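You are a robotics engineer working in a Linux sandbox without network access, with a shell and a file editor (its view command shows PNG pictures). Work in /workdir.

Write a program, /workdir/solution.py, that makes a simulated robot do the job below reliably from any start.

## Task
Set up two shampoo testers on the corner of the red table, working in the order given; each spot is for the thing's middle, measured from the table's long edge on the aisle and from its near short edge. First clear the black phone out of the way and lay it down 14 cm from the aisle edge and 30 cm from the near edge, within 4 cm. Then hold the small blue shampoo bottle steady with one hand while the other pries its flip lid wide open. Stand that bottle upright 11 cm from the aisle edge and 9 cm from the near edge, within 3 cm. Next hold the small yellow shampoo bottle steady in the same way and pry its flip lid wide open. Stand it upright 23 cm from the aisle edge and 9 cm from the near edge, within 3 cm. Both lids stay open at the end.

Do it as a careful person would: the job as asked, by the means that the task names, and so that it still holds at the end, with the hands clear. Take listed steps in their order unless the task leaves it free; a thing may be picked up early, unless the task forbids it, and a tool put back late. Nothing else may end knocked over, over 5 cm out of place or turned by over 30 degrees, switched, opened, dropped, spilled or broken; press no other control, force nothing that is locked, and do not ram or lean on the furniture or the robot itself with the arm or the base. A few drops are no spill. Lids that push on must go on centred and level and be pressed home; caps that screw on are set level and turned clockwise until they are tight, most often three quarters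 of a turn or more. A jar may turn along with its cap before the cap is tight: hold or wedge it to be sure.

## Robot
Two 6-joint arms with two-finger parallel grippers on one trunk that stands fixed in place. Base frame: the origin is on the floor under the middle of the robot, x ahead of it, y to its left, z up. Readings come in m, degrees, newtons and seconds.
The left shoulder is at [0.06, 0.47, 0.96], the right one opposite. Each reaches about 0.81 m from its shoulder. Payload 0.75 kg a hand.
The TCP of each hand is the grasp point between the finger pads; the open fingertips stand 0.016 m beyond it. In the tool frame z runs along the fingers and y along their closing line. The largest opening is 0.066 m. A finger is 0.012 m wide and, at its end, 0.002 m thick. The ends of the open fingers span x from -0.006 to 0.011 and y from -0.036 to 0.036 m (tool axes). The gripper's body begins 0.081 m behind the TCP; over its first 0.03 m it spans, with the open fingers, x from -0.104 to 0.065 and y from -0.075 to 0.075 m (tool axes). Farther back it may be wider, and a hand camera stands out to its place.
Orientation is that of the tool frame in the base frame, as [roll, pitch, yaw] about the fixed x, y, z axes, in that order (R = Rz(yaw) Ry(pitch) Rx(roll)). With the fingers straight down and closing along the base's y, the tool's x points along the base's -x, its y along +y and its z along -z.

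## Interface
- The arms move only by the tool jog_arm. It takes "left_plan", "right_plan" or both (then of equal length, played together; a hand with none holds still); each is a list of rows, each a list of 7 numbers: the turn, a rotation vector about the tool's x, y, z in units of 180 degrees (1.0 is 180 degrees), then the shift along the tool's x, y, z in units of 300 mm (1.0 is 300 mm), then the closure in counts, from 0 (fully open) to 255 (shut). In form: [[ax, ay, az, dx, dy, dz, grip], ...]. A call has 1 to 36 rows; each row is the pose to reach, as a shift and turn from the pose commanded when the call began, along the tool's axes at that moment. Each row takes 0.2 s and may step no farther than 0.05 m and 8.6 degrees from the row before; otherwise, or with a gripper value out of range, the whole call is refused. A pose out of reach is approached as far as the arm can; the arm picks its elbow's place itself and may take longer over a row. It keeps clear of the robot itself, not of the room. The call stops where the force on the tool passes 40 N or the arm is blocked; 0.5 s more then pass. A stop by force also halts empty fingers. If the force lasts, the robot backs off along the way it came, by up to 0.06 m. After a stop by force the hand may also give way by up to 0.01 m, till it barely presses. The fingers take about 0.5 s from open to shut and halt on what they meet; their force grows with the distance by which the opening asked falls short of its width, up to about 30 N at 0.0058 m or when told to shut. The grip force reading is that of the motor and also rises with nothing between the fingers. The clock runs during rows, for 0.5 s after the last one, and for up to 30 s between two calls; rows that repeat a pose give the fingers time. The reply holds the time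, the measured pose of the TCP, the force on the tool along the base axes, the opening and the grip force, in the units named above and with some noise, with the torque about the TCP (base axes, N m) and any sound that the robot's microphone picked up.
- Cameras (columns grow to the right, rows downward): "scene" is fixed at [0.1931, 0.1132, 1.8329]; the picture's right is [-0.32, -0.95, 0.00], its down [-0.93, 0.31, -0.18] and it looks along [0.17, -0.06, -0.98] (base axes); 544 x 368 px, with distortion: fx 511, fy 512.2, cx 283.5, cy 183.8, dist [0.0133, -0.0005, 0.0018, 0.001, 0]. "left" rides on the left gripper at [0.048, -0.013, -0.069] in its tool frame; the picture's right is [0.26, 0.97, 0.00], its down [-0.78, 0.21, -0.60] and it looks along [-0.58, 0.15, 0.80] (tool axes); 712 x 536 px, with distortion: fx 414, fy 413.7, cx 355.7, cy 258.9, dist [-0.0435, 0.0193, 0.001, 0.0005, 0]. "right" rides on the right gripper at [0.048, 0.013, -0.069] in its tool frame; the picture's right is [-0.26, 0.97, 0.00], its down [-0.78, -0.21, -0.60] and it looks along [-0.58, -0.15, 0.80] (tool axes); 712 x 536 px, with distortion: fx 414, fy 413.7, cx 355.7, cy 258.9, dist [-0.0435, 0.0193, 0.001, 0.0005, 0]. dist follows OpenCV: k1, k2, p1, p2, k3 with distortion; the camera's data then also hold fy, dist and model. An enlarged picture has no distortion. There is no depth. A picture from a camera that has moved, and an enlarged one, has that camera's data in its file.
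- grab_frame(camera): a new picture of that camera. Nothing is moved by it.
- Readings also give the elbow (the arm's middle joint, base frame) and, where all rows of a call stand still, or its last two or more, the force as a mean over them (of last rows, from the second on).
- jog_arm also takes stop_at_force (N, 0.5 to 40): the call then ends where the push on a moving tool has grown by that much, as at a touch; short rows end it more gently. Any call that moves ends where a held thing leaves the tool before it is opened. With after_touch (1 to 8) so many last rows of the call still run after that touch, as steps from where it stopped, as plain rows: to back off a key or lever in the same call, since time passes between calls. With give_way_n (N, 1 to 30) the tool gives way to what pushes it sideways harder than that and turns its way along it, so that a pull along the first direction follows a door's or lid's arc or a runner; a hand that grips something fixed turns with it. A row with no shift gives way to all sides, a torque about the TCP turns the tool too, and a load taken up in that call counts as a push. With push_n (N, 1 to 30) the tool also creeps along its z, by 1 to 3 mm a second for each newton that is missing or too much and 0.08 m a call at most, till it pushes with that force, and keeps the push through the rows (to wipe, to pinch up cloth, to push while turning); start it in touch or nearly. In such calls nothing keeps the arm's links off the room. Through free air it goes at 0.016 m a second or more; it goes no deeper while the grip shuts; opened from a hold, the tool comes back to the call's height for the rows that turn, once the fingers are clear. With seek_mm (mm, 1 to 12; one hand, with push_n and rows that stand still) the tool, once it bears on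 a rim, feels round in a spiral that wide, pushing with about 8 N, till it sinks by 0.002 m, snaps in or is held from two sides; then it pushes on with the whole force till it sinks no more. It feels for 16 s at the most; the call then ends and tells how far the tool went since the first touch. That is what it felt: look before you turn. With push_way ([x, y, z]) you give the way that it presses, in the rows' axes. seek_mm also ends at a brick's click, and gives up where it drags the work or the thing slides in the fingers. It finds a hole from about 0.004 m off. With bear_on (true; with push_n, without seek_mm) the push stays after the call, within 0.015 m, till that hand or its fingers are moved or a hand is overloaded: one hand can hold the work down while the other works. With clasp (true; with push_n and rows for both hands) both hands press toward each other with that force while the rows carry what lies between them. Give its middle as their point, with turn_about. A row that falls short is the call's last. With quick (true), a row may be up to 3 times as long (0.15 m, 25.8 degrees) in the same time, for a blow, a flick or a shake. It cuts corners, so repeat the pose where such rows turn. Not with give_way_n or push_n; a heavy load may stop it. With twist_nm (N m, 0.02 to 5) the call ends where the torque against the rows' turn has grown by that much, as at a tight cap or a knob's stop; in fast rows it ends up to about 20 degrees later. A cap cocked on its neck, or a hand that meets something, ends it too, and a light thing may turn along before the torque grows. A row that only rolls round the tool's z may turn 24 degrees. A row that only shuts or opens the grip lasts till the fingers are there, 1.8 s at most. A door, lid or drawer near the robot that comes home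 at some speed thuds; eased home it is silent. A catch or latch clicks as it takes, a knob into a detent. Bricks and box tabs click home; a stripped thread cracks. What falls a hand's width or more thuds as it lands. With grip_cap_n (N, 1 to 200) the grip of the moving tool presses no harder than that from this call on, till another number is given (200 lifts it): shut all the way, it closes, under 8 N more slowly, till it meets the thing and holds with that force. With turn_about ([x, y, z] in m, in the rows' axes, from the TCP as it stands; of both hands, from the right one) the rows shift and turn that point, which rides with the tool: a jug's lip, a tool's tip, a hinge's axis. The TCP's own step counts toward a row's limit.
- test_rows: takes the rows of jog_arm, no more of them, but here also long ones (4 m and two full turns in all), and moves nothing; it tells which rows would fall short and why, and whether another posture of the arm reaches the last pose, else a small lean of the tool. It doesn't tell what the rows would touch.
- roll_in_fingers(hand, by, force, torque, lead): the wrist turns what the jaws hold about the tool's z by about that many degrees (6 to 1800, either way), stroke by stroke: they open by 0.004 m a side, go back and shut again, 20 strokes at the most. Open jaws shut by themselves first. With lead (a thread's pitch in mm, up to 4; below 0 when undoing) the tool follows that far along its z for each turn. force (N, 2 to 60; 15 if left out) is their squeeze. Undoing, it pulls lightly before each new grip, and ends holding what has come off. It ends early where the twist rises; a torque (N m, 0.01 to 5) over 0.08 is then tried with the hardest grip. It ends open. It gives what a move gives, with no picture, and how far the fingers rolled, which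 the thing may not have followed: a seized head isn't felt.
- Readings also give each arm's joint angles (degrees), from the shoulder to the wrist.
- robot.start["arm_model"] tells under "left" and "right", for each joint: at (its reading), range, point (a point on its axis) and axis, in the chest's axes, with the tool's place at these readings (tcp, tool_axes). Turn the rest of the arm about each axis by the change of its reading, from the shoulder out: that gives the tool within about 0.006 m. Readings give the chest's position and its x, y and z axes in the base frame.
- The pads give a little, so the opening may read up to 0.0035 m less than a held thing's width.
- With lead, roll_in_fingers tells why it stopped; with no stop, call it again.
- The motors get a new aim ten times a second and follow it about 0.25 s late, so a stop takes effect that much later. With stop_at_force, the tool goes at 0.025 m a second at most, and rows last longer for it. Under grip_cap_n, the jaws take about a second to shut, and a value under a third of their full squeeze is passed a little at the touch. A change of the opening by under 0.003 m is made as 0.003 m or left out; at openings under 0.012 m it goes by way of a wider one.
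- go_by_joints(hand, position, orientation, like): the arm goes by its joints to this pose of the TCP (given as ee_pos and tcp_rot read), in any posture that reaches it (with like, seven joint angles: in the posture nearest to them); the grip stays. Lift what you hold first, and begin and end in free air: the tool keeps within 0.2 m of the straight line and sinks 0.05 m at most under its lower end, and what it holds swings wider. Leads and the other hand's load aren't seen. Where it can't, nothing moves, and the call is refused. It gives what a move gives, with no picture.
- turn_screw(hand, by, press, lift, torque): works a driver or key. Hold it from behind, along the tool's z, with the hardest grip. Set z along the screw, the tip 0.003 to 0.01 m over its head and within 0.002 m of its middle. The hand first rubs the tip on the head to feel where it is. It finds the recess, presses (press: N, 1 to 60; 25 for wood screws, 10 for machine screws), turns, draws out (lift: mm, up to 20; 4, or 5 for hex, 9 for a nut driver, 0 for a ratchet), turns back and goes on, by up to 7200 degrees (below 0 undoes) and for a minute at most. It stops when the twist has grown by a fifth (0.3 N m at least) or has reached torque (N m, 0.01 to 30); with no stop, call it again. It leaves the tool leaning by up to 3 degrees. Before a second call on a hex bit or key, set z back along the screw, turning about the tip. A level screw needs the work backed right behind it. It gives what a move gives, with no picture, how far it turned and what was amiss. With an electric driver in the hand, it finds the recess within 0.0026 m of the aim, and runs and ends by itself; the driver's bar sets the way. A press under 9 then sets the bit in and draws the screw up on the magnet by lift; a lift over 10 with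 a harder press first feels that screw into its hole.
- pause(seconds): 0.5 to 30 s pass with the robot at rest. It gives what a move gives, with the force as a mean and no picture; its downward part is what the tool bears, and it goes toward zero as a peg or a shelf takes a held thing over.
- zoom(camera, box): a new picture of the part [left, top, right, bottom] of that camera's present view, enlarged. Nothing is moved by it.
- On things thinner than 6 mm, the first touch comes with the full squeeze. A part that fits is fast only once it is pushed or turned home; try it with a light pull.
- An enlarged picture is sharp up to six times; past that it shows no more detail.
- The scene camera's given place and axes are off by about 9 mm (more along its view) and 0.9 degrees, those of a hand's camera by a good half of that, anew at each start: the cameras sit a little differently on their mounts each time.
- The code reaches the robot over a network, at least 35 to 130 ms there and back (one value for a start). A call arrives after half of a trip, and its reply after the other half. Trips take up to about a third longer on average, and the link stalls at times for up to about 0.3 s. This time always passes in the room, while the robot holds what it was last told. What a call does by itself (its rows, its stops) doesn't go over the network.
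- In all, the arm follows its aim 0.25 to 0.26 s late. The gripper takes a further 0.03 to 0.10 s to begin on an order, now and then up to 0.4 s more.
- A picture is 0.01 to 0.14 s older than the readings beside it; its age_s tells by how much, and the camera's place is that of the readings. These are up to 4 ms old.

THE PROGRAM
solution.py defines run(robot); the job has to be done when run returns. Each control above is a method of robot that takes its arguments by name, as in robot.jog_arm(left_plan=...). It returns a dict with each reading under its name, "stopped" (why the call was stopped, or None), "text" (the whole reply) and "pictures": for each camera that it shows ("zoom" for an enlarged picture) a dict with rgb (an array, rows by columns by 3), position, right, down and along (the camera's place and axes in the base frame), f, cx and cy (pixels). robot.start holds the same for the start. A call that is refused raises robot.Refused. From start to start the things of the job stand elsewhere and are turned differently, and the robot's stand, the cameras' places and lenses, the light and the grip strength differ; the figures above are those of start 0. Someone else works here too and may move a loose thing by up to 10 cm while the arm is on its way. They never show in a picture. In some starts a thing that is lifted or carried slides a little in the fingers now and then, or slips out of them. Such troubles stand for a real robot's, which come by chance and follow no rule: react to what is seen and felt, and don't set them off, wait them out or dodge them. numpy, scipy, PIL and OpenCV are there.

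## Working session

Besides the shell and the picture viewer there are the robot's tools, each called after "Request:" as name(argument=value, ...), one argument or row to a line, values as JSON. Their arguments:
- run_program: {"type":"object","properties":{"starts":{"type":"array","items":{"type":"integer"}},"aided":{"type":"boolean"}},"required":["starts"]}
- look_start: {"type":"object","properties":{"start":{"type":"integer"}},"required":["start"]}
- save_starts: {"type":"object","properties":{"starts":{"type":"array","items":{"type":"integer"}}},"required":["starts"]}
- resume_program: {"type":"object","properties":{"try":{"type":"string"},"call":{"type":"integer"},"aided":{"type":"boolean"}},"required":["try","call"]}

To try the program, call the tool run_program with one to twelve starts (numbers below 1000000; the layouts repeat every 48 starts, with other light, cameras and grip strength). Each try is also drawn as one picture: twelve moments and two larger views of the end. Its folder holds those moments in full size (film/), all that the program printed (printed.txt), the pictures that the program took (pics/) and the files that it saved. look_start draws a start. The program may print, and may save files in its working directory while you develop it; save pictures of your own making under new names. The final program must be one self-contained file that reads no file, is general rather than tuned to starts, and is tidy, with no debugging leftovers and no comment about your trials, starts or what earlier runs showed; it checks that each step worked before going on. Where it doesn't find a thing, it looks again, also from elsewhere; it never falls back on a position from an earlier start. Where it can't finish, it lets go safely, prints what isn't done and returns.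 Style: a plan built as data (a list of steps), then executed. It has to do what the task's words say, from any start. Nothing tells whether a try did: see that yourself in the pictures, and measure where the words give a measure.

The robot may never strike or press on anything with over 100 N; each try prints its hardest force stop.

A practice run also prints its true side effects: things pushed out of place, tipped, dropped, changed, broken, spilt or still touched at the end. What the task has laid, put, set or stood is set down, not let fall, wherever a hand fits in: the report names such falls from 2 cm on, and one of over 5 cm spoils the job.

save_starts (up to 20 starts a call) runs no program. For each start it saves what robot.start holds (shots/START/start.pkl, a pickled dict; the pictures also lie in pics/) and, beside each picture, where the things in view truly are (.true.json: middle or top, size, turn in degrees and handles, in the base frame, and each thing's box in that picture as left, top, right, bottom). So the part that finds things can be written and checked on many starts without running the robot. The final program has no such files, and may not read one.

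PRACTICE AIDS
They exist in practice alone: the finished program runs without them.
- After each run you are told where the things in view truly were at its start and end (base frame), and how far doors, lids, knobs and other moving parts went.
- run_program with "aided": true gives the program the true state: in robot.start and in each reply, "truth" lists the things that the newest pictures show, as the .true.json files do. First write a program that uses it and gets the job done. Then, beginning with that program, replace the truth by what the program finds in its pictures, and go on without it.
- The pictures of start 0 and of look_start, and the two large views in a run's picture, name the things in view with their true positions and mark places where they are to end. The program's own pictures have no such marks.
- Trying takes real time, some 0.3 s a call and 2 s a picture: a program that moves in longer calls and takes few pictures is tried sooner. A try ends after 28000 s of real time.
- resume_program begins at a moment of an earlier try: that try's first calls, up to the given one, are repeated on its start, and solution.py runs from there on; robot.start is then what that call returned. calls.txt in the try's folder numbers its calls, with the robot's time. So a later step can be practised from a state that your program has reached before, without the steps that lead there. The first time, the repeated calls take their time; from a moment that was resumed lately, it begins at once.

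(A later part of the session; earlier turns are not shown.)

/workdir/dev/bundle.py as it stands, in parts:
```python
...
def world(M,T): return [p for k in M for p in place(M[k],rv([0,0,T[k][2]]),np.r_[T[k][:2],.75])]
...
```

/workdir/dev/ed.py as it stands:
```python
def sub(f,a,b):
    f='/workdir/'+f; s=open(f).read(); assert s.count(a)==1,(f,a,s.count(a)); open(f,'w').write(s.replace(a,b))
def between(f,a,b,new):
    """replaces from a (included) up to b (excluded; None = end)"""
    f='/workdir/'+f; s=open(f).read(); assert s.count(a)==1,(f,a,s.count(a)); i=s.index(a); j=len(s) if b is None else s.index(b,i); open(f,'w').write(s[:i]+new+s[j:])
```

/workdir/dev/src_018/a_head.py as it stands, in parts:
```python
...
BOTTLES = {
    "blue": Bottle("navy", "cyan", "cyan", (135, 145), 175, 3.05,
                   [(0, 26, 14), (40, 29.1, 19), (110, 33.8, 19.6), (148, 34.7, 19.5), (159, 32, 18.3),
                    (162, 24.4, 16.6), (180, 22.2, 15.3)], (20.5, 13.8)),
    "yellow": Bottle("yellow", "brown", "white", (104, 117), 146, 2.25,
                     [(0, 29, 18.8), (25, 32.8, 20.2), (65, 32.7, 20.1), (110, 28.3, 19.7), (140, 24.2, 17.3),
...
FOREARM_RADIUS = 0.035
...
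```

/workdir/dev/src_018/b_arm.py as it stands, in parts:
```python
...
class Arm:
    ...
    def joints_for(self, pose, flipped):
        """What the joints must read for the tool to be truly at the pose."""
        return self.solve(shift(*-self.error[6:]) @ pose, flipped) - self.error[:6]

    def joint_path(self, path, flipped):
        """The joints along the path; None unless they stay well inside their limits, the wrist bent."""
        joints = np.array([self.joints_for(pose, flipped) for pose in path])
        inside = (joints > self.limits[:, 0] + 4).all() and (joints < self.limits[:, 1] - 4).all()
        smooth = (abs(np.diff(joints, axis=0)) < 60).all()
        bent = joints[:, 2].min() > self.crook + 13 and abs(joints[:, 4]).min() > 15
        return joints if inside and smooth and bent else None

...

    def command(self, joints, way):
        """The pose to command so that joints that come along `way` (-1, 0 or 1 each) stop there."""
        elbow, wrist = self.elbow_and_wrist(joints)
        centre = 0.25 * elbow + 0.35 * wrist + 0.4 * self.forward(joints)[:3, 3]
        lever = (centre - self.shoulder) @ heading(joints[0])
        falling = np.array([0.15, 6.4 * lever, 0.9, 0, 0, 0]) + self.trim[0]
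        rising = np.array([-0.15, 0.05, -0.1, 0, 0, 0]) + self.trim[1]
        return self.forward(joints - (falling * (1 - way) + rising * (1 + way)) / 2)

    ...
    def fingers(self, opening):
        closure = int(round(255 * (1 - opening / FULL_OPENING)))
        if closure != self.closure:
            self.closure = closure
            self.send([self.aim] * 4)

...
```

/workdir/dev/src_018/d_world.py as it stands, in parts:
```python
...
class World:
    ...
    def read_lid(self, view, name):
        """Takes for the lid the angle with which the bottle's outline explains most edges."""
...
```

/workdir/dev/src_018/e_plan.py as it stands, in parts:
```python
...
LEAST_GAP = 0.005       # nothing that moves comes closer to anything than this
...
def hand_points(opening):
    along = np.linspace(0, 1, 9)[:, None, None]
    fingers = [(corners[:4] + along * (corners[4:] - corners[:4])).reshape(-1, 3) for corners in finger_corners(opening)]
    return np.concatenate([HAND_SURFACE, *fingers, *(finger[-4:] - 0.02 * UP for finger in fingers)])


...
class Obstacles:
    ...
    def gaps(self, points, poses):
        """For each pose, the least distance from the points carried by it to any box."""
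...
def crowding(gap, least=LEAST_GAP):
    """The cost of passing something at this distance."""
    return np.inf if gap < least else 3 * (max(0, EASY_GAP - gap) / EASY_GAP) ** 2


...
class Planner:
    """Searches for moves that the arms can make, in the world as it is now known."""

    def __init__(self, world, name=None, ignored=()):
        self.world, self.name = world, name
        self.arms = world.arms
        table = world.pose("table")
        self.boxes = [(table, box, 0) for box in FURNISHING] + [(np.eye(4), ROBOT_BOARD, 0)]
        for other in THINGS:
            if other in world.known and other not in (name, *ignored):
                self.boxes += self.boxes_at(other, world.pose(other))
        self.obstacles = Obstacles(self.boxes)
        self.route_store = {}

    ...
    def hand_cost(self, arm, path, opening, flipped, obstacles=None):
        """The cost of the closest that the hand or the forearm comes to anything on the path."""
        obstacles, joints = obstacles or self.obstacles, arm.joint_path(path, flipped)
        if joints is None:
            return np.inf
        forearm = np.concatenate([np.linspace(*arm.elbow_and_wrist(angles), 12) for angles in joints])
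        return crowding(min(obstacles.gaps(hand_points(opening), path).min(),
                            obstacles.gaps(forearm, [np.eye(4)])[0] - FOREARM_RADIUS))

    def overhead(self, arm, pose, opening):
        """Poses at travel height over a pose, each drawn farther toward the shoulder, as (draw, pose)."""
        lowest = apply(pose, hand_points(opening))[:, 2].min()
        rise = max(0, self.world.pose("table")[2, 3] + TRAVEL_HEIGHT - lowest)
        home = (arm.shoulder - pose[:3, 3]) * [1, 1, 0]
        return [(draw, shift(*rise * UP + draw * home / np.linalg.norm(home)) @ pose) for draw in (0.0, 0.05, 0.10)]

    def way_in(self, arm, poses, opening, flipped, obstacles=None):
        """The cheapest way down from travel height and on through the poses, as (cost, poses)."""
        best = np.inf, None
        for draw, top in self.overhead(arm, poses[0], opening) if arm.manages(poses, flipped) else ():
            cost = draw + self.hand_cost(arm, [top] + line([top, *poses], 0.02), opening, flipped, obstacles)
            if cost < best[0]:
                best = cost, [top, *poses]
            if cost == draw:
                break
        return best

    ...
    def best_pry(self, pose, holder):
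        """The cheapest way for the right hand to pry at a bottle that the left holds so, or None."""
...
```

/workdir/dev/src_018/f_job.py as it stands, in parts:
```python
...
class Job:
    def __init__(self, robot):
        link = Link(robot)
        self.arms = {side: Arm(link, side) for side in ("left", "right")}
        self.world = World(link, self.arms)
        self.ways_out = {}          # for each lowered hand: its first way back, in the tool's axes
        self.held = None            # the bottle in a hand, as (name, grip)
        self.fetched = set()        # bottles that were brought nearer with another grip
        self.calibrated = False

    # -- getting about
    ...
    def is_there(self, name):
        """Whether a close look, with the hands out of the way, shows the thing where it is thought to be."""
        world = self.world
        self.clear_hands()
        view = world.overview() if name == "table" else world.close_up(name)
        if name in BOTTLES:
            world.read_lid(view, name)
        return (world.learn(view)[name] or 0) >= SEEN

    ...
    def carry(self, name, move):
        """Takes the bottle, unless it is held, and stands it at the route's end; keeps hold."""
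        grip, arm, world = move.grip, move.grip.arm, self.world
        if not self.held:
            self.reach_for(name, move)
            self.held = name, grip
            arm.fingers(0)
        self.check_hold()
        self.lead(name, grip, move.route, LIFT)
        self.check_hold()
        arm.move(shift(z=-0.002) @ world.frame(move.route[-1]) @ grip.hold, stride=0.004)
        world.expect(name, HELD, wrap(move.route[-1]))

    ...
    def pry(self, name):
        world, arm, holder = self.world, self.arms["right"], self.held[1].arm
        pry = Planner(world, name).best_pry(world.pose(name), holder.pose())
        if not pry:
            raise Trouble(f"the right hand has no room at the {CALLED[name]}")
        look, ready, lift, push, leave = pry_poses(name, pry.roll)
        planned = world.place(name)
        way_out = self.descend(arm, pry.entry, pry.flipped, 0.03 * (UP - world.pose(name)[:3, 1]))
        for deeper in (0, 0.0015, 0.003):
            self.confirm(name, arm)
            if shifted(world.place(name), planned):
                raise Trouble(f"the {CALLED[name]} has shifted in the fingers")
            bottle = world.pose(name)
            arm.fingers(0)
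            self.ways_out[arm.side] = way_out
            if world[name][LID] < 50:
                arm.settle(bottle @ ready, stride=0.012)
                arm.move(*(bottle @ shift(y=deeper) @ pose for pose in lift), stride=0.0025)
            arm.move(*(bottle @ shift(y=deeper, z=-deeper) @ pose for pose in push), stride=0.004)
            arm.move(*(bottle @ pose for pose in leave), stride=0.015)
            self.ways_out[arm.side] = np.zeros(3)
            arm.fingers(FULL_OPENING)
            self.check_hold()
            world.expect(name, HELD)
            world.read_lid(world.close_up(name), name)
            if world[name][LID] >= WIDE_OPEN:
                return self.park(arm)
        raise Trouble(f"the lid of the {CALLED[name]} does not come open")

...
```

```bash
cd /workdir; python3 - <<'EOF'
import sys; sys.path.insert(0,'dev')
from ed import *
between('src/b_arm.py','    def joint_path(','    def command(','''    def joint_path(self, path, flipped, care=1):
        """The joints along the path; None unless they stay well inside their limits, elbow and wrist bent."""
        joints = np.array([self.joints_for(pose, flipped) for pose in path])
        inside = min((joints - self.limits[:, 0]).min(), (self.limits[:, 1] - joints).min()) > 4 * care
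        smooth = (abs(np.diff(joints, axis=0)) < 60).all()
        bent = joints[:, 2].min() - self.crook > 13 * care and abs(joints[:, 4]).min() > 15 * care
        return joints if inside and smooth and bent else None

    def manages(self, path, flipped, care=1):
        return self.joint_path(path, flipped, care) is not None

''')
sub('src/e_plan.py','''    """Searches for moves that the arms can make, in the world as it is now known."""

    def __init__(self, world, name=None, ignored=()):
        self.world, self.name = world, name
''','''    """Searches for moves of the named thing that the arms can make, in the world as it is now known.

    `care` scales the margins that a hand keeps to obstacles and to the limits of its joints.
    """

    def __init__(self, world, name=None, ignored=(), care=1):
        self.world, self.name, self.care = world, name, care
''')
sub('src/e_plan.py','''arm.joint_path(path, flipped)
''','''arm.joint_path(path, flipped, self.care)
''')
sub('src/e_plan.py','''        return crowding(min(obstacles.gaps(hand_points(opening), path).min(),
                            obstacles.gaps(forearm, [np.eye(4)])[0] - FOREARM_RADIUS))
''','''        gap = min(obstacles.gaps(hand_points(opening), path).min(),
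                  obstacles.gaps(forearm, [np.eye(4)])[0] - FOREARM_RADIUS)
        return crowding(gap, LEAST_GAP * self.care)
''')
sub('src/e_plan.py','''        for draw, top in self.overhead(arm, poses[0], opening) if arm.manages(poses, flipped) else ():
''','''        if not arm.manages(poses, flipped, self.care):
            return best
        for draw, top in self.overhead(arm, poses[0], opening):
''')
sub('src/f_job.py','''        pry = Planner(world, name).best_pry(''','''        pry = Planner(world, name, care=0.5).best_pry(''')
sub('src/f_job.py','''        self.calibrated = False
''','''        self.pried = set()          # bottles whose lids have been touched
        self.calibrated = False
''')
sub('src/f_job.py','''        if name in BOTTLES:
            world.read_lid(view, name)
''','''        if name in self.pried:
            world.read_lid(view, name)
''')
sub('src/f_job.py','''            arm.fingers(0)
            self.ways_out[arm.side] = way_out
            if world''','''            arm.fingers(0)
            self.ways_out[arm.side] = way_out
            self.pried.add(name)
            if world''')
EOF
dev/build.sh dev "VERBOSE=True; MOST_TRIES=10"; cd dev; (OMP_NUM_THREADS=1 python3 test_plan.py "[6,20,21,35,36]" &  OMP_NUM_THREADS=1 python3 test_plan.py "[38,39,40,42,43]"; wait)
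```

```text
38 16s | p:r p52 o24 n0 ->30,14,130 c1.5 | b:l p15 o66 n0 ->6,22,-75 c0.6 PRY -90 0.0 | b:l p15 o66 n0 ->9,11,-80 c0.6 | y:l p90 o66 n0 ->6,29,-60 c1.1 | y:lF p15 o66 n0 ->6,29,-60 c0.3 PRY -90 0.0 | y:lF p15 o66 n0 ->9,23,-60 c0.4
6 18s | p:r p58 o24 n0 ->30,14,-35 c1.7 | b:l p15 o66 n0 ->6,18,-75 c0.5 PRY -90 0.0 | b:l p15 o66 n0 ->9,11,-80 c0.5 | y:l p90 o66 n0 ->6,29,-60 c1.1 | y:lF p15 o66 n0 ->6,29,-60 c0.3 PRY -90 0.0 | y:lF p15 o66 n0 ->9,23,-60 c0.4
39 17s | p:r p66 o24 n0 ->30,14,149 c0.9 | b:l p15 o66 n0 ->6,18,-75 c0.5 PRY -90 0.0 | b:l p15 o66 n0 ->9,11,-70 c0.5 | y:l p40 o66 n0 ->14,26,-75 c0.6 | y:l p15 o66 n0 ->14,26,-75 c0.3 PRY -90 0.0 | y:l p15 o66 n0 ->9,23,-80 c0.4
20 17s | p:r p52 o24 n0 ->30,14,-37 c1.3 | b:l p20 o54 n0 ->14,18,-75 c2.0 PRY -90 0.2 | b:l p20 o54 n0 ->9,11,-80 c0.8 | y:l p90 o66 n0 ->10,29,-60 c1.3 | y:lF p15 o66 n0 ->10,29,-60 c0.3 PRY -90 0.0 | y:lF p15 o66 n0 ->9,23,-60 c0.4
40 17s | p:r p52 o24 n0 ->30,14,75 c1.1 | b:l p15 o66 n0 ->6,18,-75 c0.6 PRY -90 0.0 | b:l p15 o66 n0 ->9,11,-80 c0.5 | y:l p82 o66 n0 ->14,26,-75 c1.1 | y:l p15 o66 n0 ->14,26,-75 c0.3 PRY -90 0.0 | y:l p15 o66 n0 ->9,23,-80 c0.4
21 16s | p:r p52 o24 n0 ->30,14,133 c1.7 | b:l p20 o66 n0 ->10,22,-75 c0.6 PRY -90 0.2 | b:l p20 o66 n0 ->9,11,-80 c0.5 | y:lF p15 o66 n0 ->6,29,-60 c1.1 PRY -90 0.0 | y:lF p15 o66 n0 ->9,23,-60 c0.4
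35 15s | p:r p52 o24 n0 ->30,14,-86 c1.0 | b:r p15 o54 n0 ->10,18,-75 c1.4 | b:l p15 o66 n0 ->10,18,-75 c0.4 PRY -90 0.0 | b:l p15 o66 n0 ->9,11,-80 c0.4 | y:lF p20 o66 n0 ->10,29,-60 c1.0 PRY -90 0.2 | y:lF p20 o66 n0 ->9,23,-60 c0.4
42 24s | p:r p52 o24 n0 ->30,14,109 c1.3 | b:r p15 o66 n0 ->10,22,-75 c0.7 | b:l p15 o66 n0 ->10,18,-75 c0.5 PRY -90 0.0 | b:l p15 o66 n0 ->9,11,-80 c0.4 | y:l p70 o66 n0 ->10,29,-60 c1.2 | y:lF p15 o66 n0 ->10,29,-60 c0.3 PRY -90 0.0 | y:lF p15 o66 n0 ->9,23,-60 c0.4
36 19s | p:r p58 o24 n0 ->30,14,-82 c1.1 | b:l p70 o66 n0 ->14,15,-60 c0.5 | b:lF p15 o66 n0 ->14,15,-60 c0.3 PRY -90 0.0 | b:lF p15 o66 n0 ->9,11,-60 c0.4 | y:l p40 o66 n0 ->10,29,-60 c0.9 | y:lF p15 o66 n0 ->10,29,-60 c0.3 PRY -90 0.0 | y:lF p15 o66 n0 ->9,23,-60 c0.4
43 11s | p:r p66 o24 n0 ->30,14,75 c0.8 | b:l p15 o66 n0 ->6,18,-75 c0.6 PRY -90 0.0 | b:l p15 o66 n0 ->9,11,-80 c0.5 | y:lF p15 o66 n0 ->14,26,-75 c1.1 PRY -90 0.0 | y:lF p15 o66 n0 ->9,23,-80 c0.4
```

Request:
run_program(
  starts=[35,36,38,39,40,42,43,44,45,47,15,23],
  aided=true,
)

```text
start 35: the program ran to its end; ended at 290 s after 188 calls; force stops 0; side effects: none; picture: runs/019_start35/film.png
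truly, at the start (base frame, m): black phone middle [0.449, -0.006, 0.754], turned -86.0 degrees; red table front corner top [0.53, 0.06, 0.75], turned -90.0 degrees; shampoo bottle middle [0.396, 0.129, 0.84], turned -90.0 degrees; blue shampoo flip lid middle [0.396, 0.129, 0.935], turned to -0.0 degrees (shut 0.0, open 150.0); shampoo bottle middle [0.483, 0.144, 0.835], turned 4.0 degrees; yellow shampoo flip lid middle [0.483, 0.144, 0.925], turned to -0.0 degrees (shut 0.0, open 150.0); snack pouch middle [0.42, 0.352, 0.783], turned -90.0 degrees; small snack pouch middle [0.471, 0.349, 0.76], turned -90.0 degrees; snack pouch middle [0.386, 0.522, 0.786], turned -89.0 degrees; black phone side key middle [0.477, -0.042, 0.754], slid to -0.0 (shut 0.0, open 0.001); small snack pouch middle [0.471, 0.519, 0.765], turned -90.0 degrees; black phone volume key middle [0.478, 0.034, 0.754], slid to -0.0 (shut 0.0, open 0.001)
truly, at the end (base frame, m): black phone middle [0.539, 0.035, 0.754], turned -86.0 degrees; red table front corner top [0.53, 0.06, 0.75], turned -90.0 degrees; shampoo bottle middle [0.331, 0.001, 0.84], turned -60.0 degrees; blue shampoo flip lid middle [0.358, 0.016, 0.934], turned to 150.0 degrees (shut 0.0, open 150.0); shampoo bottle middle [0.331, 0.122, 0.835], turned -60.0 degrees; yellow shampoo flip lid middle [0.358, 0.138, 0.924], turned to 150.0 degrees (shut 0.0, open 150.0); snack pouch middle [0.386, 0.522, 0.786], turned -89.0 degrees; snack pouch middle [0.362, 0.7, 0.766], turned -88.0 degrees; small snack pouch middle [0.471, 0.519, 0.765], turned -90.0 degrees; snack pouch middle [0.505, 0.725, 0.827], turned -90.0 degrees; snack pouch middle [0.42, 0.352, 0.783], turned -90.0 degrees; small snack pouch middle [0.471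, 0.349, 0.76], turned -90.0 degrees
truly, parts that move: blue shampoo flip lid turns from 0 (shut) to 150 (open) degrees: -0 at the start, -0 to 150 on the way, 150 at the end; yellow shampoo flip lid turns from 0 (shut) to 150 (open) degrees: -0 at the start, -0 to 150 on the way, 150 at the end; black phone side key slides from 0 (shut) to 1 (open) mm: -0 at the start, -0 to -0 on the way, -0 at the end; black phone volume key slides from 0 (shut) to 1 (open) mm: -0 at the start, -0 to -0 on the way, -0 at the end; controller small key slides from 0 (shut) to 2 (open) mm: -0 at the start, -0 to -0 on the way, -0 at the end; controller key slides from 0 (shut) to 2 (open) mm: -0 at the start, -0 to -0 on the way, -0 at the end; controller thumb stick turns from -20 (shut) to 20 (open) degrees: 0 at the start, 0 to 0 on the way, 0 at the end
All steps are done.

start 36: the program ran to its end; ended at 283 s after 177 calls; force stops 0; side effects: none; picture: runs/019_start36/film.png
truly, at the start (base frame, m): black phone middle [0.451, -0.033, 0.754], turned -82.0 degrees; red table front corner top [0.53, 0.06, 0.75], turned -90.0 degrees; shampoo bottle middle [0.367, 0.067, 0.84], turned -90.0 degrees; blue shampoo flip lid middle [0.367, 0.067, 0.935], turned to -0.0 degrees (shut 0.0, open 150.0); shampoo bottle middle [0.474, 0.166, 0.835], turned -126.0 degrees; yellow shampoo flip lid middle [0.474, 0.166, 0.925], turned to -0.0 degrees (shut 0.0, open 150.0); black phone side key middle [0.482, -0.067, 0.754], slid to -0.0 (shut 0.0, open 0.001); black phone volume key middle [0.477, 0.009, 0.754], slid to -0.0 (shut 0.0, open 0.001); snack pouch middle [0.42, 0.352, 0.783], turned -90.0 degrees; small snack pouch middle [0.471, 0.349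, 0.76], turned -90.0 degrees
truly, at the end (base frame, m): black phone middle [0.541, 0.034, 0.754], turned -81.0 degrees; red table front corner top [0.53, 0.06, 0.75], turned -90.0 degrees; shampoo bottle middle [0.333, -0.002, 0.84], turned -58.0 degrees; blue shampoo flip lid middle [0.36, 0.015, 0.934], turned to 150.0 degrees (shut 0.0, open 150.0); shampoo bottle middle [0.332, 0.119, 0.835], turned -60.0 degrees; yellow shampoo flip lid middle [0.359, 0.135, 0.924], turned to 150.0 degrees (shut 0.0, open 150.0); snack pouch middle [0.386, 0.522, 0.786], turned -89.0 degrees; snack pouch middle [0.362, 0.7, 0.766], turned -88.0 degrees; small snack pouch middle [0.471, 0.519, 0.765], turned -90.0 degrees; snack pouch middle [0.505, 0.725, 0.827], turned -90.0 degrees; snack pouch middle [0.42, 0.352, 0.783], turned -90.0 degrees; small snack pouch middle [0.471, 0.349, 0.76], turned -90.0 degrees
truly, parts that move: blue shampoo flip lid turns from 0 (shut) to 150 (open) degrees: -0 at the start, -0 to 150 on the way, 150 at the end; yellow shampoo flip lid turns from 0 (shut) to 150 (open) degrees: -0 at the start, -0 to 150 on the way, 150 at the end; black phone side key slides from 0 (shut) to 1 (open) mm: -0 at the start, -0 to -0 on the way, -0 at the end; black phone volume key slides from 0 (shut) to 1 (open) mm: -0 at the start, -0 to -0 on the way, -0 at the end; controller small key slides from 0 (shut) to 2 (open) mm: -0 at the start, -0 to -0 on the way, -0 at the end; controller key slides from 0 (shut) to 2 (open) mm: -0 at the start, -0 to -0 on the way, -0 at the end; controller thumb stick turns from -20 (shut) to 20 (open) degrees: 0 at the start, 0 to 0 on the way, 0 at the end
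All steps are done.

start 38: the program ran to its end; ended at 254 s after 156 calls; force stops 0; side effects: none; picture: runs/019_start38/film.png
truly, at the start (base frame, m): black phone middle [0.457, 0.018, 0.754], turned 130.0 degrees; red table front corner top [0.58, 0.06, 0.75], turned -90.0 degrees; shampoo bottle middle [0.355, 0.16, 0.84], turned -90.0 degrees; blue shampoo flip lid middle [0.355, 0.16, 0.935], turned to -0.0 degrees (shut 0.0, open 150.0); shampoo bottle middle [0.499, 0.176, 0.835], turned -164.0 degrees; yellow shampoo flip lid middle [0.499, 0.176, 0.925], turned to -0.0 degrees (shut 0.0, open 150.0); black phone side key middle [0.413, 0.03, 0.754], slid to -0.0 (shut 0.0, open 0.001); black phone volume key middle [0.457, -0.032, 0.754], slid to -0.0 (shut 0.0, open 0.001); snack pouch middle [0.47, 0.352, 0.783], turned -90.0 degrees
truly, at the end (base frame, m): black phone middle [0.587, 0.038, 0.754], turned 131.0 degrees; red table front corner top [0.58, 0.06, 0.75], turned -90.0 degrees; shampoo bottle middle [0.378, 0.0, 0.84], turned -69.0 degrees; blue shampoo flip lid middle [0.407, 0.011, 0.934], turned to 150.0 degrees (shut 0.0, open 150.0); shampoo bottle middle [0.38, 0.121, 0.835], turned -60.0 degrees; yellow shampoo flip lid middle [0.407, 0.136, 0.924], turned to 150.0 degrees (shut 0.0, open 150.0); snack pouch middle [0.436, 0.522, 0.786], turned -89.0 degrees; snack pouch middle [0.412, 0.7, 0.766], turned -88.0 degrees; small snack pouch middle [0.521, 0.519, 0.765], turned -90.0 degrees; snack pouch middle [0.47, 0.352, 0.783], turned -90.0 degrees; snack pouch middle [0.555, 0.725, 0.827], turned -90.0 degrees; small snack pouch middle [0.521, 0.349, 0.76], turned -90.0 degrees
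truly, parts that move: blue shampoo flip lid turns from 0 (shut) to 150 (open) degrees: -0 at the start, -0 to 150 on the way, 150 at the end; yellow shampoo flip lid turns from 0 (shut) to 150 (open) degrees: -0 at the start, -0 to 150 on the way, 150 at the end; black phone side key slides from 0 (shut) to 1 (open) mm: -0 at the start, -0 to -0 on the way, -0 at the end; black phone volume key slides from 0 (shut) to 1 (open) mm: -0 at the start, -0 to -0 on the way, -0 at the end; controller small key slides from 0 (shut) to 2 (open) mm: -0 at the start, -0 to -0 on the way, -0 at the end; controller key slides from 0 (shut) to 2 (open) mm: -0 at the start, -0 to -0 on the way, -0 at the end; controller thumb stick turns from -20 (shut) to 20 (open) degrees: 0 at the start, 0 to 0 on the way, 0 at the end
All steps are done.

start 39: the program ran to its end; ended at 250 s after 155 calls; force stops 0; side effects: none; picture: runs/019_start39/film.png
truly, at the start (base frame, m): black phone middle [0.394, -0.028, 0.754], turned 149.0 degrees; red table front corner top [0.53, 0.01, 0.75], turned -90.0 degrees; shampoo bottle middle [0.286, 0.047, 0.84], turned -90.0 degrees; blue shampoo flip lid middle [0.286, 0.047, 0.935], turned to -0.0 degrees (shut 0.0, open 150.0); shampoo bottle middle [0.415, 0.127, 0.835], turned -128.0 degrees; yellow shampoo flip lid middle [0.415, 0.127, 0.925], turned to -0.0 degrees (shut 0.0, open 150.0); black phone side key middle [0.348, -0.031, 0.754], slid to -0.0 (shut 0.0, open 0.001); black phone volume key middle [0.41, -0.075, 0.754], slid to -0.0 (shut 0.0, open 0.001); snack pouch middle [0.42, 0.302, 0.783], turned -90.0 degrees; small snack pouch middle [0.471, 0.299, 0.76], turned -90.0 degrees; snack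 pouch middle [0.386, 0.472, 0.786], turned -89.0 degrees
truly, at the end (base frame, m): black phone middle [0.538, -0.009, 0.754], turned 149.0 degrees; red table front corner top [0.53, 0.01, 0.75], turned -90.0 degrees; shampoo bottle middle [0.33, -0.052, 0.84], turned -70.0 degrees; blue shampoo flip lid middle [0.36, -0.041, 0.934], turned to 150.0 degrees (shut 0.0, open 150.0); shampoo bottle middle [0.332, 0.07, 0.835], turned -80.0 degrees; yellow shampoo flip lid middle [0.363, 0.075, 0.924], turned to 150.0 degrees (shut 0.0, open 150.0); snack pouch middle [0.386, 0.472, 0.786], turned -89.0 degrees; snack pouch middle [0.362, 0.65, 0.766], turned -88.0 degrees; snack pouch middle [0.505, 0.675, 0.827], turned -90.0 degrees; small snack pouch middle [0.471, 0.469, 0.765], turned -90.0 degrees; snack pouch middle [0.42, 0.302, 0.783], turned -90.0 degrees; small snack pouch middle [0.471, 0.299, 0.76], turned -90.0 degrees
truly, parts that move: blue shampoo flip lid turns from 0 (shut) to 150 (open) degrees: -0 at the start, -0 to 150 on the way, 150 at the end; yellow shampoo flip lid turns from 0 (shut) to 150 (open) degrees: -0 at the start, -0 to 150 on the way, 150 at the end; black phone side key slides from 0 (shut) to 1 (open) mm: -0 at the start, -0 to -0 on the way, -0 at the end; black phone volume key slides from 0 (shut) to 1 (open) mm: -0 at the start, -0 to -0 on the way, -0 at the end; controller small key slides from 0 (shut) to 2 (open) mm: -0 at the start, -0 to -0 on the way, -0 at the end; controller key slides from 0 (shut) to 2 (open) mm: -0 at the start, -0 to -0 on the way, -0 at the end; controller thumb stick turns from -20 (shut) to 20 (open) degrees: 0 at the start, 0 to 0 on the way, 0 at the end
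All steps are done.

start 40: the program ran to its end; ended at 253 s after 156 calls; force stops 0; side effects: none; picture: runs/019_start40/film.png
truly, at the start (base frame, m): black phone middle [0.44, -0.011, 0.754], turned 75.0 degrees; red table front corner top [0.58, 0.01, 0.75], turned -90.0 degrees; shampoo bottle middle [0.338, 0.095, 0.84], turned -90.0 degrees; blue shampoo flip lid middle [0.338, 0.095, 0.935], turned to -0.0 degrees (shut 0.0, open 150.0); shampoo bottle middle [0.52, 0.13, 0.835], turned 114.0 degrees; yellow shampoo flip lid middle [0.52, 0.13, 0.925], turned to -0.0 degrees (shut 0.0, open 150.0); snack pouch middle [0.47, 0.302, 0.783], turned -90.0 degrees; black phone volume key middle [0.399, -0.039, 0.754], slid to -0.0 (shut 0.0, open 0.001); small snack pouch middle [0.521, 0.299, 0.76], turned -90.0 degrees; snack pouch middle [0.436, 0.472, 0.786], turned -89.0 degrees; black phone side key middle [0.425, 0.033, 0.754], slid to -0.0 (shut 0.0, open 0.001); small snack pouch middle [0.521, 0.469, 0.765], turned -90.0 degrees
truly, at the end (base frame, m): black phone middle [0.586, -0.009, 0.754], turned 75.0 degrees; red table front corner top [0.58, 0.01, 0.75], turned -90.0 degrees; shampoo bottle middle [0.378, -0.053, 0.84], turned -79.0 degrees; blue shampoo flip lid middle [0.408, -0.047, 0.934], turned to 150.0 degrees (shut 0.0, open 150.0); shampoo bottle middle [0.38, 0.069, 0.835], turned -80.0 degrees; yellow shampoo flip lid middle [0.411, 0.075, 0.924], turned to 150.0 degrees (shut 0.0, open 150.0); snack pouch middle [0.436, 0.472, 0.786], turned -89.0 degrees; snack pouch middle [0.412, 0.65, 0.766], turned -88.0 degrees; snack pouch middle [0.555, 0.675, 0.827], turned -90.0 degrees; small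 snack pouch middle [0.521, 0.469, 0.765], turned -90.0 degrees; snack pouch middle [0.47, 0.302, 0.783], turned -90.0 degrees
truly, parts that move: blue shampoo flip lid turns from 0 (shut) to 150 (open) degrees: -0 at the start, -0 to 150 on the way, 150 at the end; yellow shampoo flip lid turns from 0 (shut) to 150 (open) degrees: -0 at the start, -0 to 150 on the way, 150 at the end; black phone volume key slides from 0 (shut) to 1 (open) mm: -0 at the start, -0 to -0 on the way, -0 at the end; black phone side key slides from 0 (shut) to 1 (open) mm: -0 at the start, -0 to -0 on the way, -0 at the end; controller small key slides from 0 (shut) to 2 (open) mm: -0 at the start, -0 to -0 on the way, -0 at the end; controller key slides from 0 (shut) to 2 (open) mm: -0 at the start, -0 to -0 on the way, -0 at the end; controller thumb stick turns from -20 (shut) to 20 (open) degrees: 0 at the start, 0 to 0 on the way, 0 at the end
All steps are done.

start 42: the program ran to its end; ended at 311 s after 180 calls; force stops 0; side effects: none; picture: runs/019_start42/film.png
truly, at the start (base frame, m): black phone middle [0.346, 0.049, 0.754], turned 109.0 degrees; red table front corner top [0.53, 0.06, 0.75], turned -90.0 degrees; shampoo bottle middle [0.375, 0.162, 0.84], turned -90.0 degrees; blue shampoo flip lid middle [0.375, 0.162, 0.935], turned to -0.0 degrees (shut 0.0, open 150.0); shampoo bottle middle [0.462, 0.172, 0.835], turned 123.0 degrees; yellow shampoo flip lid middle [0.462, 0.172, 0.925], turned to -0.0 degrees (shut 0.0, open 150.0); black phone volume key middle [0.328, 0.003, 0.754], slid to -0.0 (shut 0.0, open 0.001); black phone side key middle [0.309, 0.077, 0.754], slid to -0.0 (shut 0.0, open 0.001); snack pouch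 middle [0.42, 0.352, 0.783], turned -90.0 degrees; small snack pouch middle [0.471, 0.349, 0.76], turned -90.0 degrees
truly, at the end (base frame, m): black phone middle [0.536, 0.036, 0.754], turned 109.0 degrees; red table front corner top [0.53, 0.06, 0.75], turned -90.0 degrees; shampoo bottle middle [0.329, -0.001, 0.84], turned -70.0 degrees; blue shampoo flip lid middle [0.358, 0.01, 0.934], turned to 150.0 degrees (shut 0.0, open 150.0); shampoo bottle middle [0.332, 0.12, 0.835], turned -60.0 degrees; yellow shampoo flip lid middle [0.359, 0.136, 0.924], turned to 150.0 degrees (shut 0.0, open 150.0); snack pouch middle [0.386, 0.522, 0.786], turned -89.0 degrees; snack pouch middle [0.362, 0.7, 0.766], turned -88.0 degrees; small snack pouch middle [0.471, 0.519, 0.765], turned -90.0 degrees; snack pouch middle [0.42, 0.352, 0.783], turned -90.0 degrees; small snack pouch middle [0.471, 0.349, 0.76], turned -90.0 degrees
truly, parts that move: blue shampoo flip lid turns from 0 (shut) to 150 (open) degrees: -0 at the start, -0 to 150 on the way, 150 at the end; yellow shampoo flip lid turns from 0 (shut) to 150 (open) degrees: -0 at the start, -0 to 150 on the way, 150 at the end; black phone volume key slides from 0 (shut) to 1 (open) mm: -0 at the start, -0 to -0 on the way, -0 at the end; black phone side key slides from 0 (shut) to 1 (open) mm: -0 at the start, -0 to -0 on the way, -0 at the end; controller small key slides from 0 (shut) to 2 (open) mm: -0 at the start, -0 to -0 on the way, -0 at the end; controller key slides from 0 (shut) to 2 (open) mm: -0 at the start, -0 to -0 on the way, -0 at the end; controller thumb stick turns from -20 (shut) to 20 (open) degrees: 0 at the start, 0 to 0 on the way, 0 at the end
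All steps are done.

start 43: the program ran to its end; ended at 220 s after 133 calls; force stops 0; side effects: none; picture: runs/019_start43/film.png
truly, at the start (base frame, m): black phone middle [0.425, -0.002, 0.754], turned 75.0 degrees; red table front corner top [0.53, 0.01, 0.75], turned -90.0 degrees; shampoo bottle middle [0.303, 0.074, 0.84], turned -90.0 degrees; blue shampoo flip lid middle [0.303, 0.074, 0.935], turned to -0.0 degrees (shut 0.0, open 150.0); shampoo bottle middle [0.452, 0.117, 0.835], turned 16.0 degrees; yellow shampoo flip lid middle [0.452, 0.117, 0.925], turned to -0.0 degrees (shut 0.0, open 150.0); black phone volume key middle [0.384, -0.031, 0.754], slid to -0.0 (shut 0.0, open 0.001); black phone side key middle [0.41, 0.042, 0.754], slid to -0.0 (shut 0.0, open 0.001); snack pouch middle [0.42, 0.302, 0.783], turned -90.0 degrees; small snack pouch middle [0.471, 0.299, 0.76], turned -90.0 degrees; snack pouch middle [0.386, 0.472, 0.786], turned -89.0 degrees
truly, at the end (base frame, m): black phone middle [0.536, -0.01, 0.754], turned 75.0 degrees; red table front corner top [0.53, 0.01, 0.75], turned -90.0 degrees; shampoo bottle middle [0.33, -0.05, 0.84], turned -80.0 degrees; blue shampoo flip lid middle [0.36, -0.045, 0.934], turned to 150.0 degrees (shut 0.0, open 150.0); shampoo bottle middle [0.33, 0.068, 0.835], turned -80.0 degrees; yellow shampoo flip lid middle [0.36, 0.073, 0.924], turned to 150.0 degrees (shut 0.0, open 150.0); snack pouch middle [0.386, 0.472, 0.786], turned -89.0 degrees; snack pouch middle [0.362, 0.65, 0.766], turned -88.0 degrees; snack pouch middle [0.505, 0.675, 0.827], turned -90.0 degrees; small snack pouch middle [0.471, 0.469, 0.765], turned -90.0 degrees; snack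 pouch middle [0.42, 0.302, 0.783], turned -90.0 degrees; small snack pouch middle [0.471, 0.299, 0.76], turned -90.0 degrees
truly, parts that move: blue shampoo flip lid turns from 0 (shut) to 150 (open) degrees: -0 at the start, -0 to 150 on the way, 150 at the end; yellow shampoo flip lid turns from 0 (shut) to 150 (open) degrees: -0 at the start, -0 to 150 on the way, 150 at the end; black phone volume key slides from 0 (shut) to 1 (open) mm: -0 at the start, -0 to -0 on the way, -0 at the end; black phone side key slides from 0 (shut) to 1 (open) mm: -0 at the start, -0 to -0 on the way, -0 at the end; controller small key slides from 0 (shut) to 2 (open) mm: -0 at the start, -0 to -0 on the way, -0 at the end; controller key slides from 0 (shut) to 2 (open) mm: -0 at the start, -0 to -0 on the way, -0 at the end; controller thumb stick turns from -20 (shut) to 20 (open) degrees: 0 at the start, 0 to 0 on the way, 0 at the end
All steps are done.

start 44: the program ran to its end; ended at 286 s after 156 calls; force stops 0; side effects: none; picture: runs/019_start44/film.png
truly, at the start (base frame, m): black phone middle [0.401, -0.017, 0.754], turned -2.0 degrees; red table front corner top [0.53, -0.04, 0.75], turned -90.0 degrees; shampoo bottle middle [0.281, 0.015, 0.84], turned -90.0 degrees; blue shampoo flip lid middle [0.281, 0.015, 0.935], turned to -0.0 degrees (shut 0.0, open 150.0); shampoo bottle middle [0.47, 0.111, 0.835], turned -90.0 degrees; yellow shampoo flip lid middle [0.47, 0.111, 0.925], turned to -0.0 degrees (shut 0.0, open 150.0); snack pouch middle [0.42, 0.252, 0.783], turned -90.0 degrees; small snack pouch middle [0.471, 0.249, 0.76], turned -90.0 degrees; black phone volume key middle [0.364, 0.016, 0.754], slid to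 -0.0 (shut 0.0, open 0.001); snack pouch middle [0.386, 0.422, 0.786], turned -89.0 degrees; black phone side key middle [0.44, 0.007, 0.754], slid to -0.0 (shut 0.0, open 0.001); small snack pouch middle [0.471, 0.419, 0.765], turned -90.0 degrees
truly, at the end (base frame, m): black phone middle [0.533, -0.06, 0.754], turned -2.0 degrees; red table front corner top [0.53, -0.04, 0.75], turned -90.0 degrees; shampoo bottle middle [0.328, -0.101, 0.84], turned -79.0 degrees; blue shampoo flip lid middle [0.359, -0.095, 0.934], turned to 150.0 degrees (shut 0.0, open 150.0); shampoo bottle middle [0.328, 0.025, 0.835], turned -79.0 degrees; yellow shampoo flip lid middle [0.359, 0.031, 0.924], turned to 150.0 degrees (shut 0.0, open 150.0); snack pouch middle [0.386, 0.422, 0.786], turned -89.0 degrees; small snack pouch middle [0.471, 0.419, 0.765], turned -90.0 degrees; snack pouch middle [0.42, 0.252, 0.783], turned -90.0 degrees
truly, parts that move: blue shampoo flip lid turns from 0 (shut) to 150 (open) degrees: -0 at the start, -0 to 150 on the way, 150 at the end; yellow shampoo flip lid turns from 0 (shut) to 150 (open) degrees: -0 at the start, -0 to 150 on the way, 150 at the end; black phone volume key slides from 0 (shut) to 1 (open) mm: -0 at the start, -0 to -0 on the way, -0 at the end; black phone side key slides from 0 (shut) to 1 (open) mm: -0 at the start, -0 to -0 on the way, -0 at the end; controller small key slides from 0 (shut) to 2 (open) mm: -0 at the start, -0 to -0 on the way, -0 at the end; controller key slides from 0 (shut) to 2 (open) mm: -0 at the start, -0 to -0 on the way, -0 at the end; controller thumb stick turns from -20 (shut) to 20 (open) degrees: 0 at the start, 0 to 0 on the way, 0 at the end
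All steps are done.

start 45: the program ran to its end; ended at 653 s after 409 calls; force stops 0; side effects: none; picture: runs/019_start45/film.png
truly, at the start (base frame, m): black phone middle [0.371, -0.029, 0.754], turned 110.0 degrees; red table front corner top [0.53, 0.01, 0.75], turned -90.0 degrees; shampoo bottle middle [0.407, 0.123, 0.84], turned -90.0 degrees; blue shampoo flip lid middle [0.407, 0.123, 0.935], turned to -0.0 degrees (shut 0.0, open 150.0); shampoo bottle middle [0.47, 0.158, 0.835], turned -90.0 degrees; yellow shampoo flip lid middle [0.47, 0.158, 0.925], turned to -0.0 degrees (shut 0.0, open 150.0); black phone side key middle [0.334, -0.002, 0.754], slid to -0.0 (shut 0.0, open 0.001); black phone volume key middle [0.354, -0.076, 0.754], slid to -0.0 (shut 0.0, open 0.001); snack pouch middle [0.42, 0.302, 0.783], turned -90.0 degrees; small snack pouch middle [0.471, 0.299, 0.76], turned -90.0 degrees; snack pouch middle [0.386, 0.472, 0.786], turned -89.0 degrees; small snack pouch middle [0.471, 0.469, 0.765], turned -90.0 degrees
truly, at the end (base frame, m): black phone middle [0.539, -0.009, 0.754], turned 110.0 degrees; red table front corner top [0.53, 0.01, 0.75], turned -90.0 degrees; shampoo bottle middle [0.431, 0.114, 0.842], turned -90.0 degrees; blue shampoo flip lid middle [0.455, 0.105, 0.934], turned to -0.0 degrees (shut 0.0, open 150.0); shampoo bottle middle [0.47, 0.158, 0.835], turned -90.0 degrees; yellow shampoo flip lid middle [0.47, 0.158, 0.925], turned to -0.0 degrees (shut 0.0, open 150.0); snack pouch middle [0.386, 0.472, 0.786], turned -89.0 degrees; snack pouch middle [0.362, 0.65, 0.766], turned -88.0 degrees; snack pouch middle [0.505, 0.675, 0.827], turned -90.0 degrees; small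 snack pouch middle [0.471, 0.469, 0.765], turned -90.0 degrees; snack pouch middle [0.42, 0.302, 0.783], turned -90.0 degrees; small snack pouch middle [0.471, 0.299, 0.76], turned -90.0 degrees
truly, parts that move: blue shampoo flip lid turns from 0 (shut) to 150 (open) degrees: -0 at the start, -0 to -0 on the way, -0 at the end; yellow shampoo flip lid turns from 0 (shut) to 150 (open) degrees: -0 at the start, -0 to -0 on the way, -0 at the end; black phone side key slides from 0 (shut) to 1 (open) mm: -0 at the start, -0 to -0 on the way, -0 at the end; black phone volume key slides from 0 (shut) to 1 (open) mm: -0 at the start, -0 to -0 on the way, -0 at the end; controller small key slides from 0 (shut) to 2 (open) mm: -0 at the start, -0 to -0 on the way, -0 at the end; controller key slides from 0 (shut) to 2 (open) mm: -0 at the start, -0 to -0 on the way, -0 at the end; controller thumb stick turns from -20 (shut) to 20 (open) degrees: 0 at the start, 0 to 0 on the way, 0 at the end
While trying to hold the blue bottle and pry its lid open: the blue bottle is not between the fingers.
While trying to hold the blue bottle and pry its lid open: cannot find the blue bottle.
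While trying to hold the blue bottle and pry its lid open: cannot find the blue bottle.
While trying to hold the blue bottle and pry its lid open: cannot find the blue bottle.
While trying to hold the blue bottle and pry its lid open: cannot find the blue bottle.
While trying to hold the blue bottle and pry its lid open: cannot find the blue bottle.
While trying to hold the blue bottle and pry its lid open: cannot find the blue bottle.
While trying to hold the blue bottle and pry its lid open: cannot find the blue bottle.
While trying to hold the blue bottle and pry its lid open: cannot find the blue bottle.
While trying to hold the blue bottle and pry its lid open: cannot find the blue bottle.
Not done: hold the blue bottle and pry its lid open; stand the blue bottle at its spot; hold the yellow bottle and pry its lid open; stand the yellow bottle at its spot.

start 47: the program ran to its end; ended at 269 s after 159 calls; force stops 0; side effects: none; picture: runs/019_start47/film.png
truly, at the start (base frame, m): black phone middle [0.369, -0.014, 0.754], turned 87.0 degrees; red table front corner top [0.53, 0.01, 0.75], turned -90.0 degrees; shampoo bottle middle [0.326, 0.098, 0.84], turned -90.0 degrees; blue shampoo flip lid middle [0.326, 0.098, 0.935], turned to -0.0 degrees (shut 0.0, open 150.0); shampoo bottle middle [0.442, 0.114, 0.835], turned 147.0 degrees; yellow shampoo flip lid middle [0.442, 0.114, 0.925], turned to -0.0 degrees (shut 0.0, open 150.0); black phone volume key middle [0.335, -0.05, 0.754], slid to -0.0 (shut 0.0, open 0.001); black phone side key middle [0.345, 0.026, 0.754], slid to -0.0 (shut 0.0, open 0.001); snack pouch middle [0.42, 0.302, 0.783], turned -90.0 degrees; small snack pouch middle [0.471, 0.299, 0.76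], turned -90.0 degrees
truly, at the end (base frame, m): black phone middle [0.536, -0.016, 0.754], turned 87.0 degrees; red table front corner top [0.53, 0.01, 0.75], turned -90.0 degrees; shampoo bottle middle [0.33, -0.051, 0.84], turned -80.0 degrees; blue shampoo flip lid middle [0.361, -0.045, 0.934], turned to 150.0 degrees (shut 0.0, open 150.0); shampoo bottle middle [0.328, 0.071, 0.835], turned -81.0 degrees; yellow shampoo flip lid middle [0.359, 0.076, 0.924], turned to 150.0 degrees (shut 0.0, open 150.0); snack pouch middle [0.386, 0.472, 0.786], turned -89.0 degrees; snack pouch middle [0.362, 0.65, 0.766], turned -88.0 degrees; snack pouch middle [0.505, 0.675, 0.827], turned -90.0 degrees; small snack pouch middle [0.471, 0.469, 0.765], turned -90.0 degrees; snack pouch middle [0.42, 0.302, 0.783], turned -90.0 degrees; small snack pouch middle [0.471, 0.299, 0.76], turned -90.0 degrees
truly, parts that move: blue shampoo flip lid turns from 0 (shut) to 150 (open) degrees: -0 at the start, -0 to 150 on the way, 150 at the end; yellow shampoo flip lid turns from 0 (shut) to 150 (open) degrees: -0 at the start, -0 to 150 on the way, 150 at the end; black phone volume key slides from 0 (shut) to 1 (open) mm: -0 at the start, -0 to -0 on the way, -0 at the end; black phone side key slides from 0 (shut) to 1 (open) mm: -0 at the start, -0 to -0 on the way, -0 at the end; controller small key slides from 0 (shut) to 2 (open) mm: -0 at the start, -0 to -0 on the way, -0 at the end; controller key slides from 0 (shut) to 2 (open) mm: -0 at the start, -0 to -0 on the way, -0 at the end; controller thumb stick turns from -20 (shut) to 20 (open) degrees: 0 at the start, 0 to 0 on the way, 0 at the end
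All steps are done.

start 15: the program ran to its end; ended at 316 s after 186 calls; force stops 0; side effects: none; picture: runs/019_start15/film.png
truly, at the start (base frame, m): black phone middle [0.376, -0.101, 0.754], turned 176.0 degrees; red table front corner top [0.53, -0.04, 0.75], turned -90.0 degrees; shampoo bottle middle [0.346, 0.056, 0.84], turned -90.0 degrees; blue shampoo flip lid middle [0.346, 0.056, 0.935], turned to -0.0 degrees (shut 0.0, open 150.0); shampoo bottle middle [0.406, 0.032, 0.835], turned 86.0 degrees; yellow shampoo flip lid middle [0.406, 0.032, 0.925], turned to -0.0 degrees (shut 0.0, open 150.0); black phone side key middle [0.336, -0.124, 0.754], slid to -0.0 (shut 0.0, open 0.001); black phone volume key middle [0.412, -0.136, 0.754], slid to -0.0 (shut 0.0, open 0.001); snack pouch middle [0.42, 0.252, 0.783], turned -90.0 degrees; small snack pouch middle [0.471, 0.249, 0.76], turned -90.0 degrees; snack pouch middle [0.386, 0.422, 0.786], turned -89.0 degrees
truly, at the end (base frame, m): black phone middle [0.54, -0.061, 0.754], turned 168.0 degrees; red table front corner top [0.53, -0.04, 0.75], turned -90.0 degrees; shampoo bottle middle [0.319, -0.1, 0.84], turned -78.0 degrees; blue shampoo flip lid middle [0.35, -0.093, 0.934], turned to 150.0 degrees (shut 0.0, open 150.0); shampoo bottle middle [0.33, 0.02, 0.835], turned -80.0 degrees; yellow shampoo flip lid middle [0.36, 0.026, 0.924], turned to 150.0 degrees (shut 0.0, open 150.0); snack pouch middle [0.362, 0.6, 0.766], turned -88.0 degrees; snack pouch middle [0.386, 0.422, 0.786], turned -89.0 degrees; snack pouch middle [0.505, 0.625, 0.827], turned -90.0 degrees; small snack pouch middle [0.471, 0.419, 0.765], turned -90.0 degrees; snack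 pouch middle [0.42, 0.252, 0.783], turned -90.0 degrees
truly, parts that move: blue shampoo flip lid turns from 0 (shut) to 150 (open) degrees: -0 at the start, -0 to 150 on the way, 150 at the end; yellow shampoo flip lid turns from 0 (shut) to 150 (open) degrees: -0 at the start, -0 to 150 on the way, 150 at the end; black phone side key slides from 0 (shut) to 1 (open) mm: -0 at the start, -0 to -0 on the way, -0 at the end; black phone volume key slides from 0 (shut) to 1 (open) mm: -0 at the start, -0 to -0 on the way, -0 at the end; controller small key slides from 0 (shut) to 2 (open) mm: -0 at the start, -0 to -0 on the way, -0 at the end; controller key slides from 0 (shut) to 2 (open) mm: -0 at the start, -0 to -0 on the way, -0 at the end; controller thumb stick turns from -20 (shut) to 20 (open) degrees: 0 at the start, 0 to 0 on the way, 0 at the end
All steps are done.

start 23: the program ran to its end; ended at 302 s after 179 calls; force stops 0; side effects: none; picture: runs/019_start23/film.png
truly, at the start (base frame, m): black phone middle [0.38, -0.088, 0.754], turned 177.0 degrees; red table front corner top [0.58, -0.04, 0.75], turned -90.0 degrees; shampoo bottle middle [0.47, -0.03, 0.84], turned -90.0 degrees; blue shampoo flip lid middle [0.47, -0.03, 0.935], turned to -0.0 degrees (shut 0.0, open 150.0); shampoo bottle middle [0.512, 0.061, 0.835], turned 164.0 degrees; yellow shampoo flip lid middle [0.512, 0.061, 0.925], turned to -0.0 degrees (shut 0.0, open 150.0); black phone side key middle [0.341, -0.112, 0.754], slid to -0.0 (shut 0.0, open 0.001); black phone volume key middle [0.417, -0.122, 0.754], slid to -0.0 (shut 0.0, open 0.001); snack pouch middle [0.47, 0.252, 0.783], turned -90.0 degrees; small snack pouch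 middle [0.521, 0.249, 0.76], turned -90.0 degrees
truly, at the end (base frame, m): black phone middle [0.588, -0.063, 0.754], turned 178.0 degrees; red table front corner top [0.58, -0.04, 0.75], turned -90.0 degrees; shampoo bottle middle [0.378, -0.102, 0.84], turned -70.0 degrees; blue shampoo flip lid middle [0.407, -0.092, 0.934], turned to 150.0 degrees (shut 0.0, open 150.0); shampoo bottle middle [0.381, 0.018, 0.835], turned -81.0 degrees; yellow shampoo flip lid middle [0.412, 0.023, 0.924], turned to 150.0 degrees (shut 0.0, open 150.0); snack pouch middle [0.436, 0.422, 0.786], turned -89.0 degrees; small snack pouch middle [0.521, 0.419, 0.765], turned -90.0 degrees
truly, parts that move: blue shampoo flip lid turns from 0 (shut) to 150 (open) degrees: -0 at the start, -0 to 150 on the way, 150 at the end; yellow shampoo flip lid turns from 0 (shut) to 150 (open) degrees: -0 at the start, -0 to 150 on the way, 150 at the end; black phone side key slides from 0 (shut) to 1 (open) mm: -0 at the start, -0 to -0 on the way, -0 at the end; black phone volume key slides from 0 (shut) to 1 (open) mm: -0 at the start, -0 to -0 on the way, -0 at the end; controller small key slides from 0 (shut) to 2 (open) mm: -0 at the start, -0 to -0 on the way, -0 at the end; controller key slides from 0 (shut) to 2 (open) mm: -0 at the start, -0 to -0 on the way, -0 at the end; controller thumb stick turns from -20 (shut) to 20 (open) degrees: 0 at the start, 0 to 0 on the way, 0 at the end
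All steps are done.
```

```bash
cd /workdir; python3 dev/scan.py 019 | cut -c1-400; cut -c1-220 runs/019_start45/log.txt | sed -n '/survey  t 6/,$p' | head -90
```

```text
15 59:w0.0479 | 61:w0.0474
23 11:y[1,2,-177] | [26] make_room phone t 27.3
35 9:b[0,-1,180]
36 
38 
39 
40 
42 
43 
44 141:w0.0316 | 144:w0.0316 | 146:w0.0316
45 57:b[-19,2,-1,t12] | 58:w0.0 | 58:!check_hold the blue bottle is not between the fi | 58:!open the blue bottle is not between the fingers | 71:b[16,-7,-25,t16] | 77:b[1,0,17,t16] | 83:b[18,-5,31,t16] | 87:b[15,-2,9,t16] | 97:b[-2,15,2,t16] | 100:!find cannot find the blue bottle | 100:!survey cannot find the blue bottle | 104:b[22,-9,-23,t16] | 108:b[16,-8,-26,t16] | 115:b[17,-18,71,t16] | 121:
47 11:y[1,-0,-179]
```

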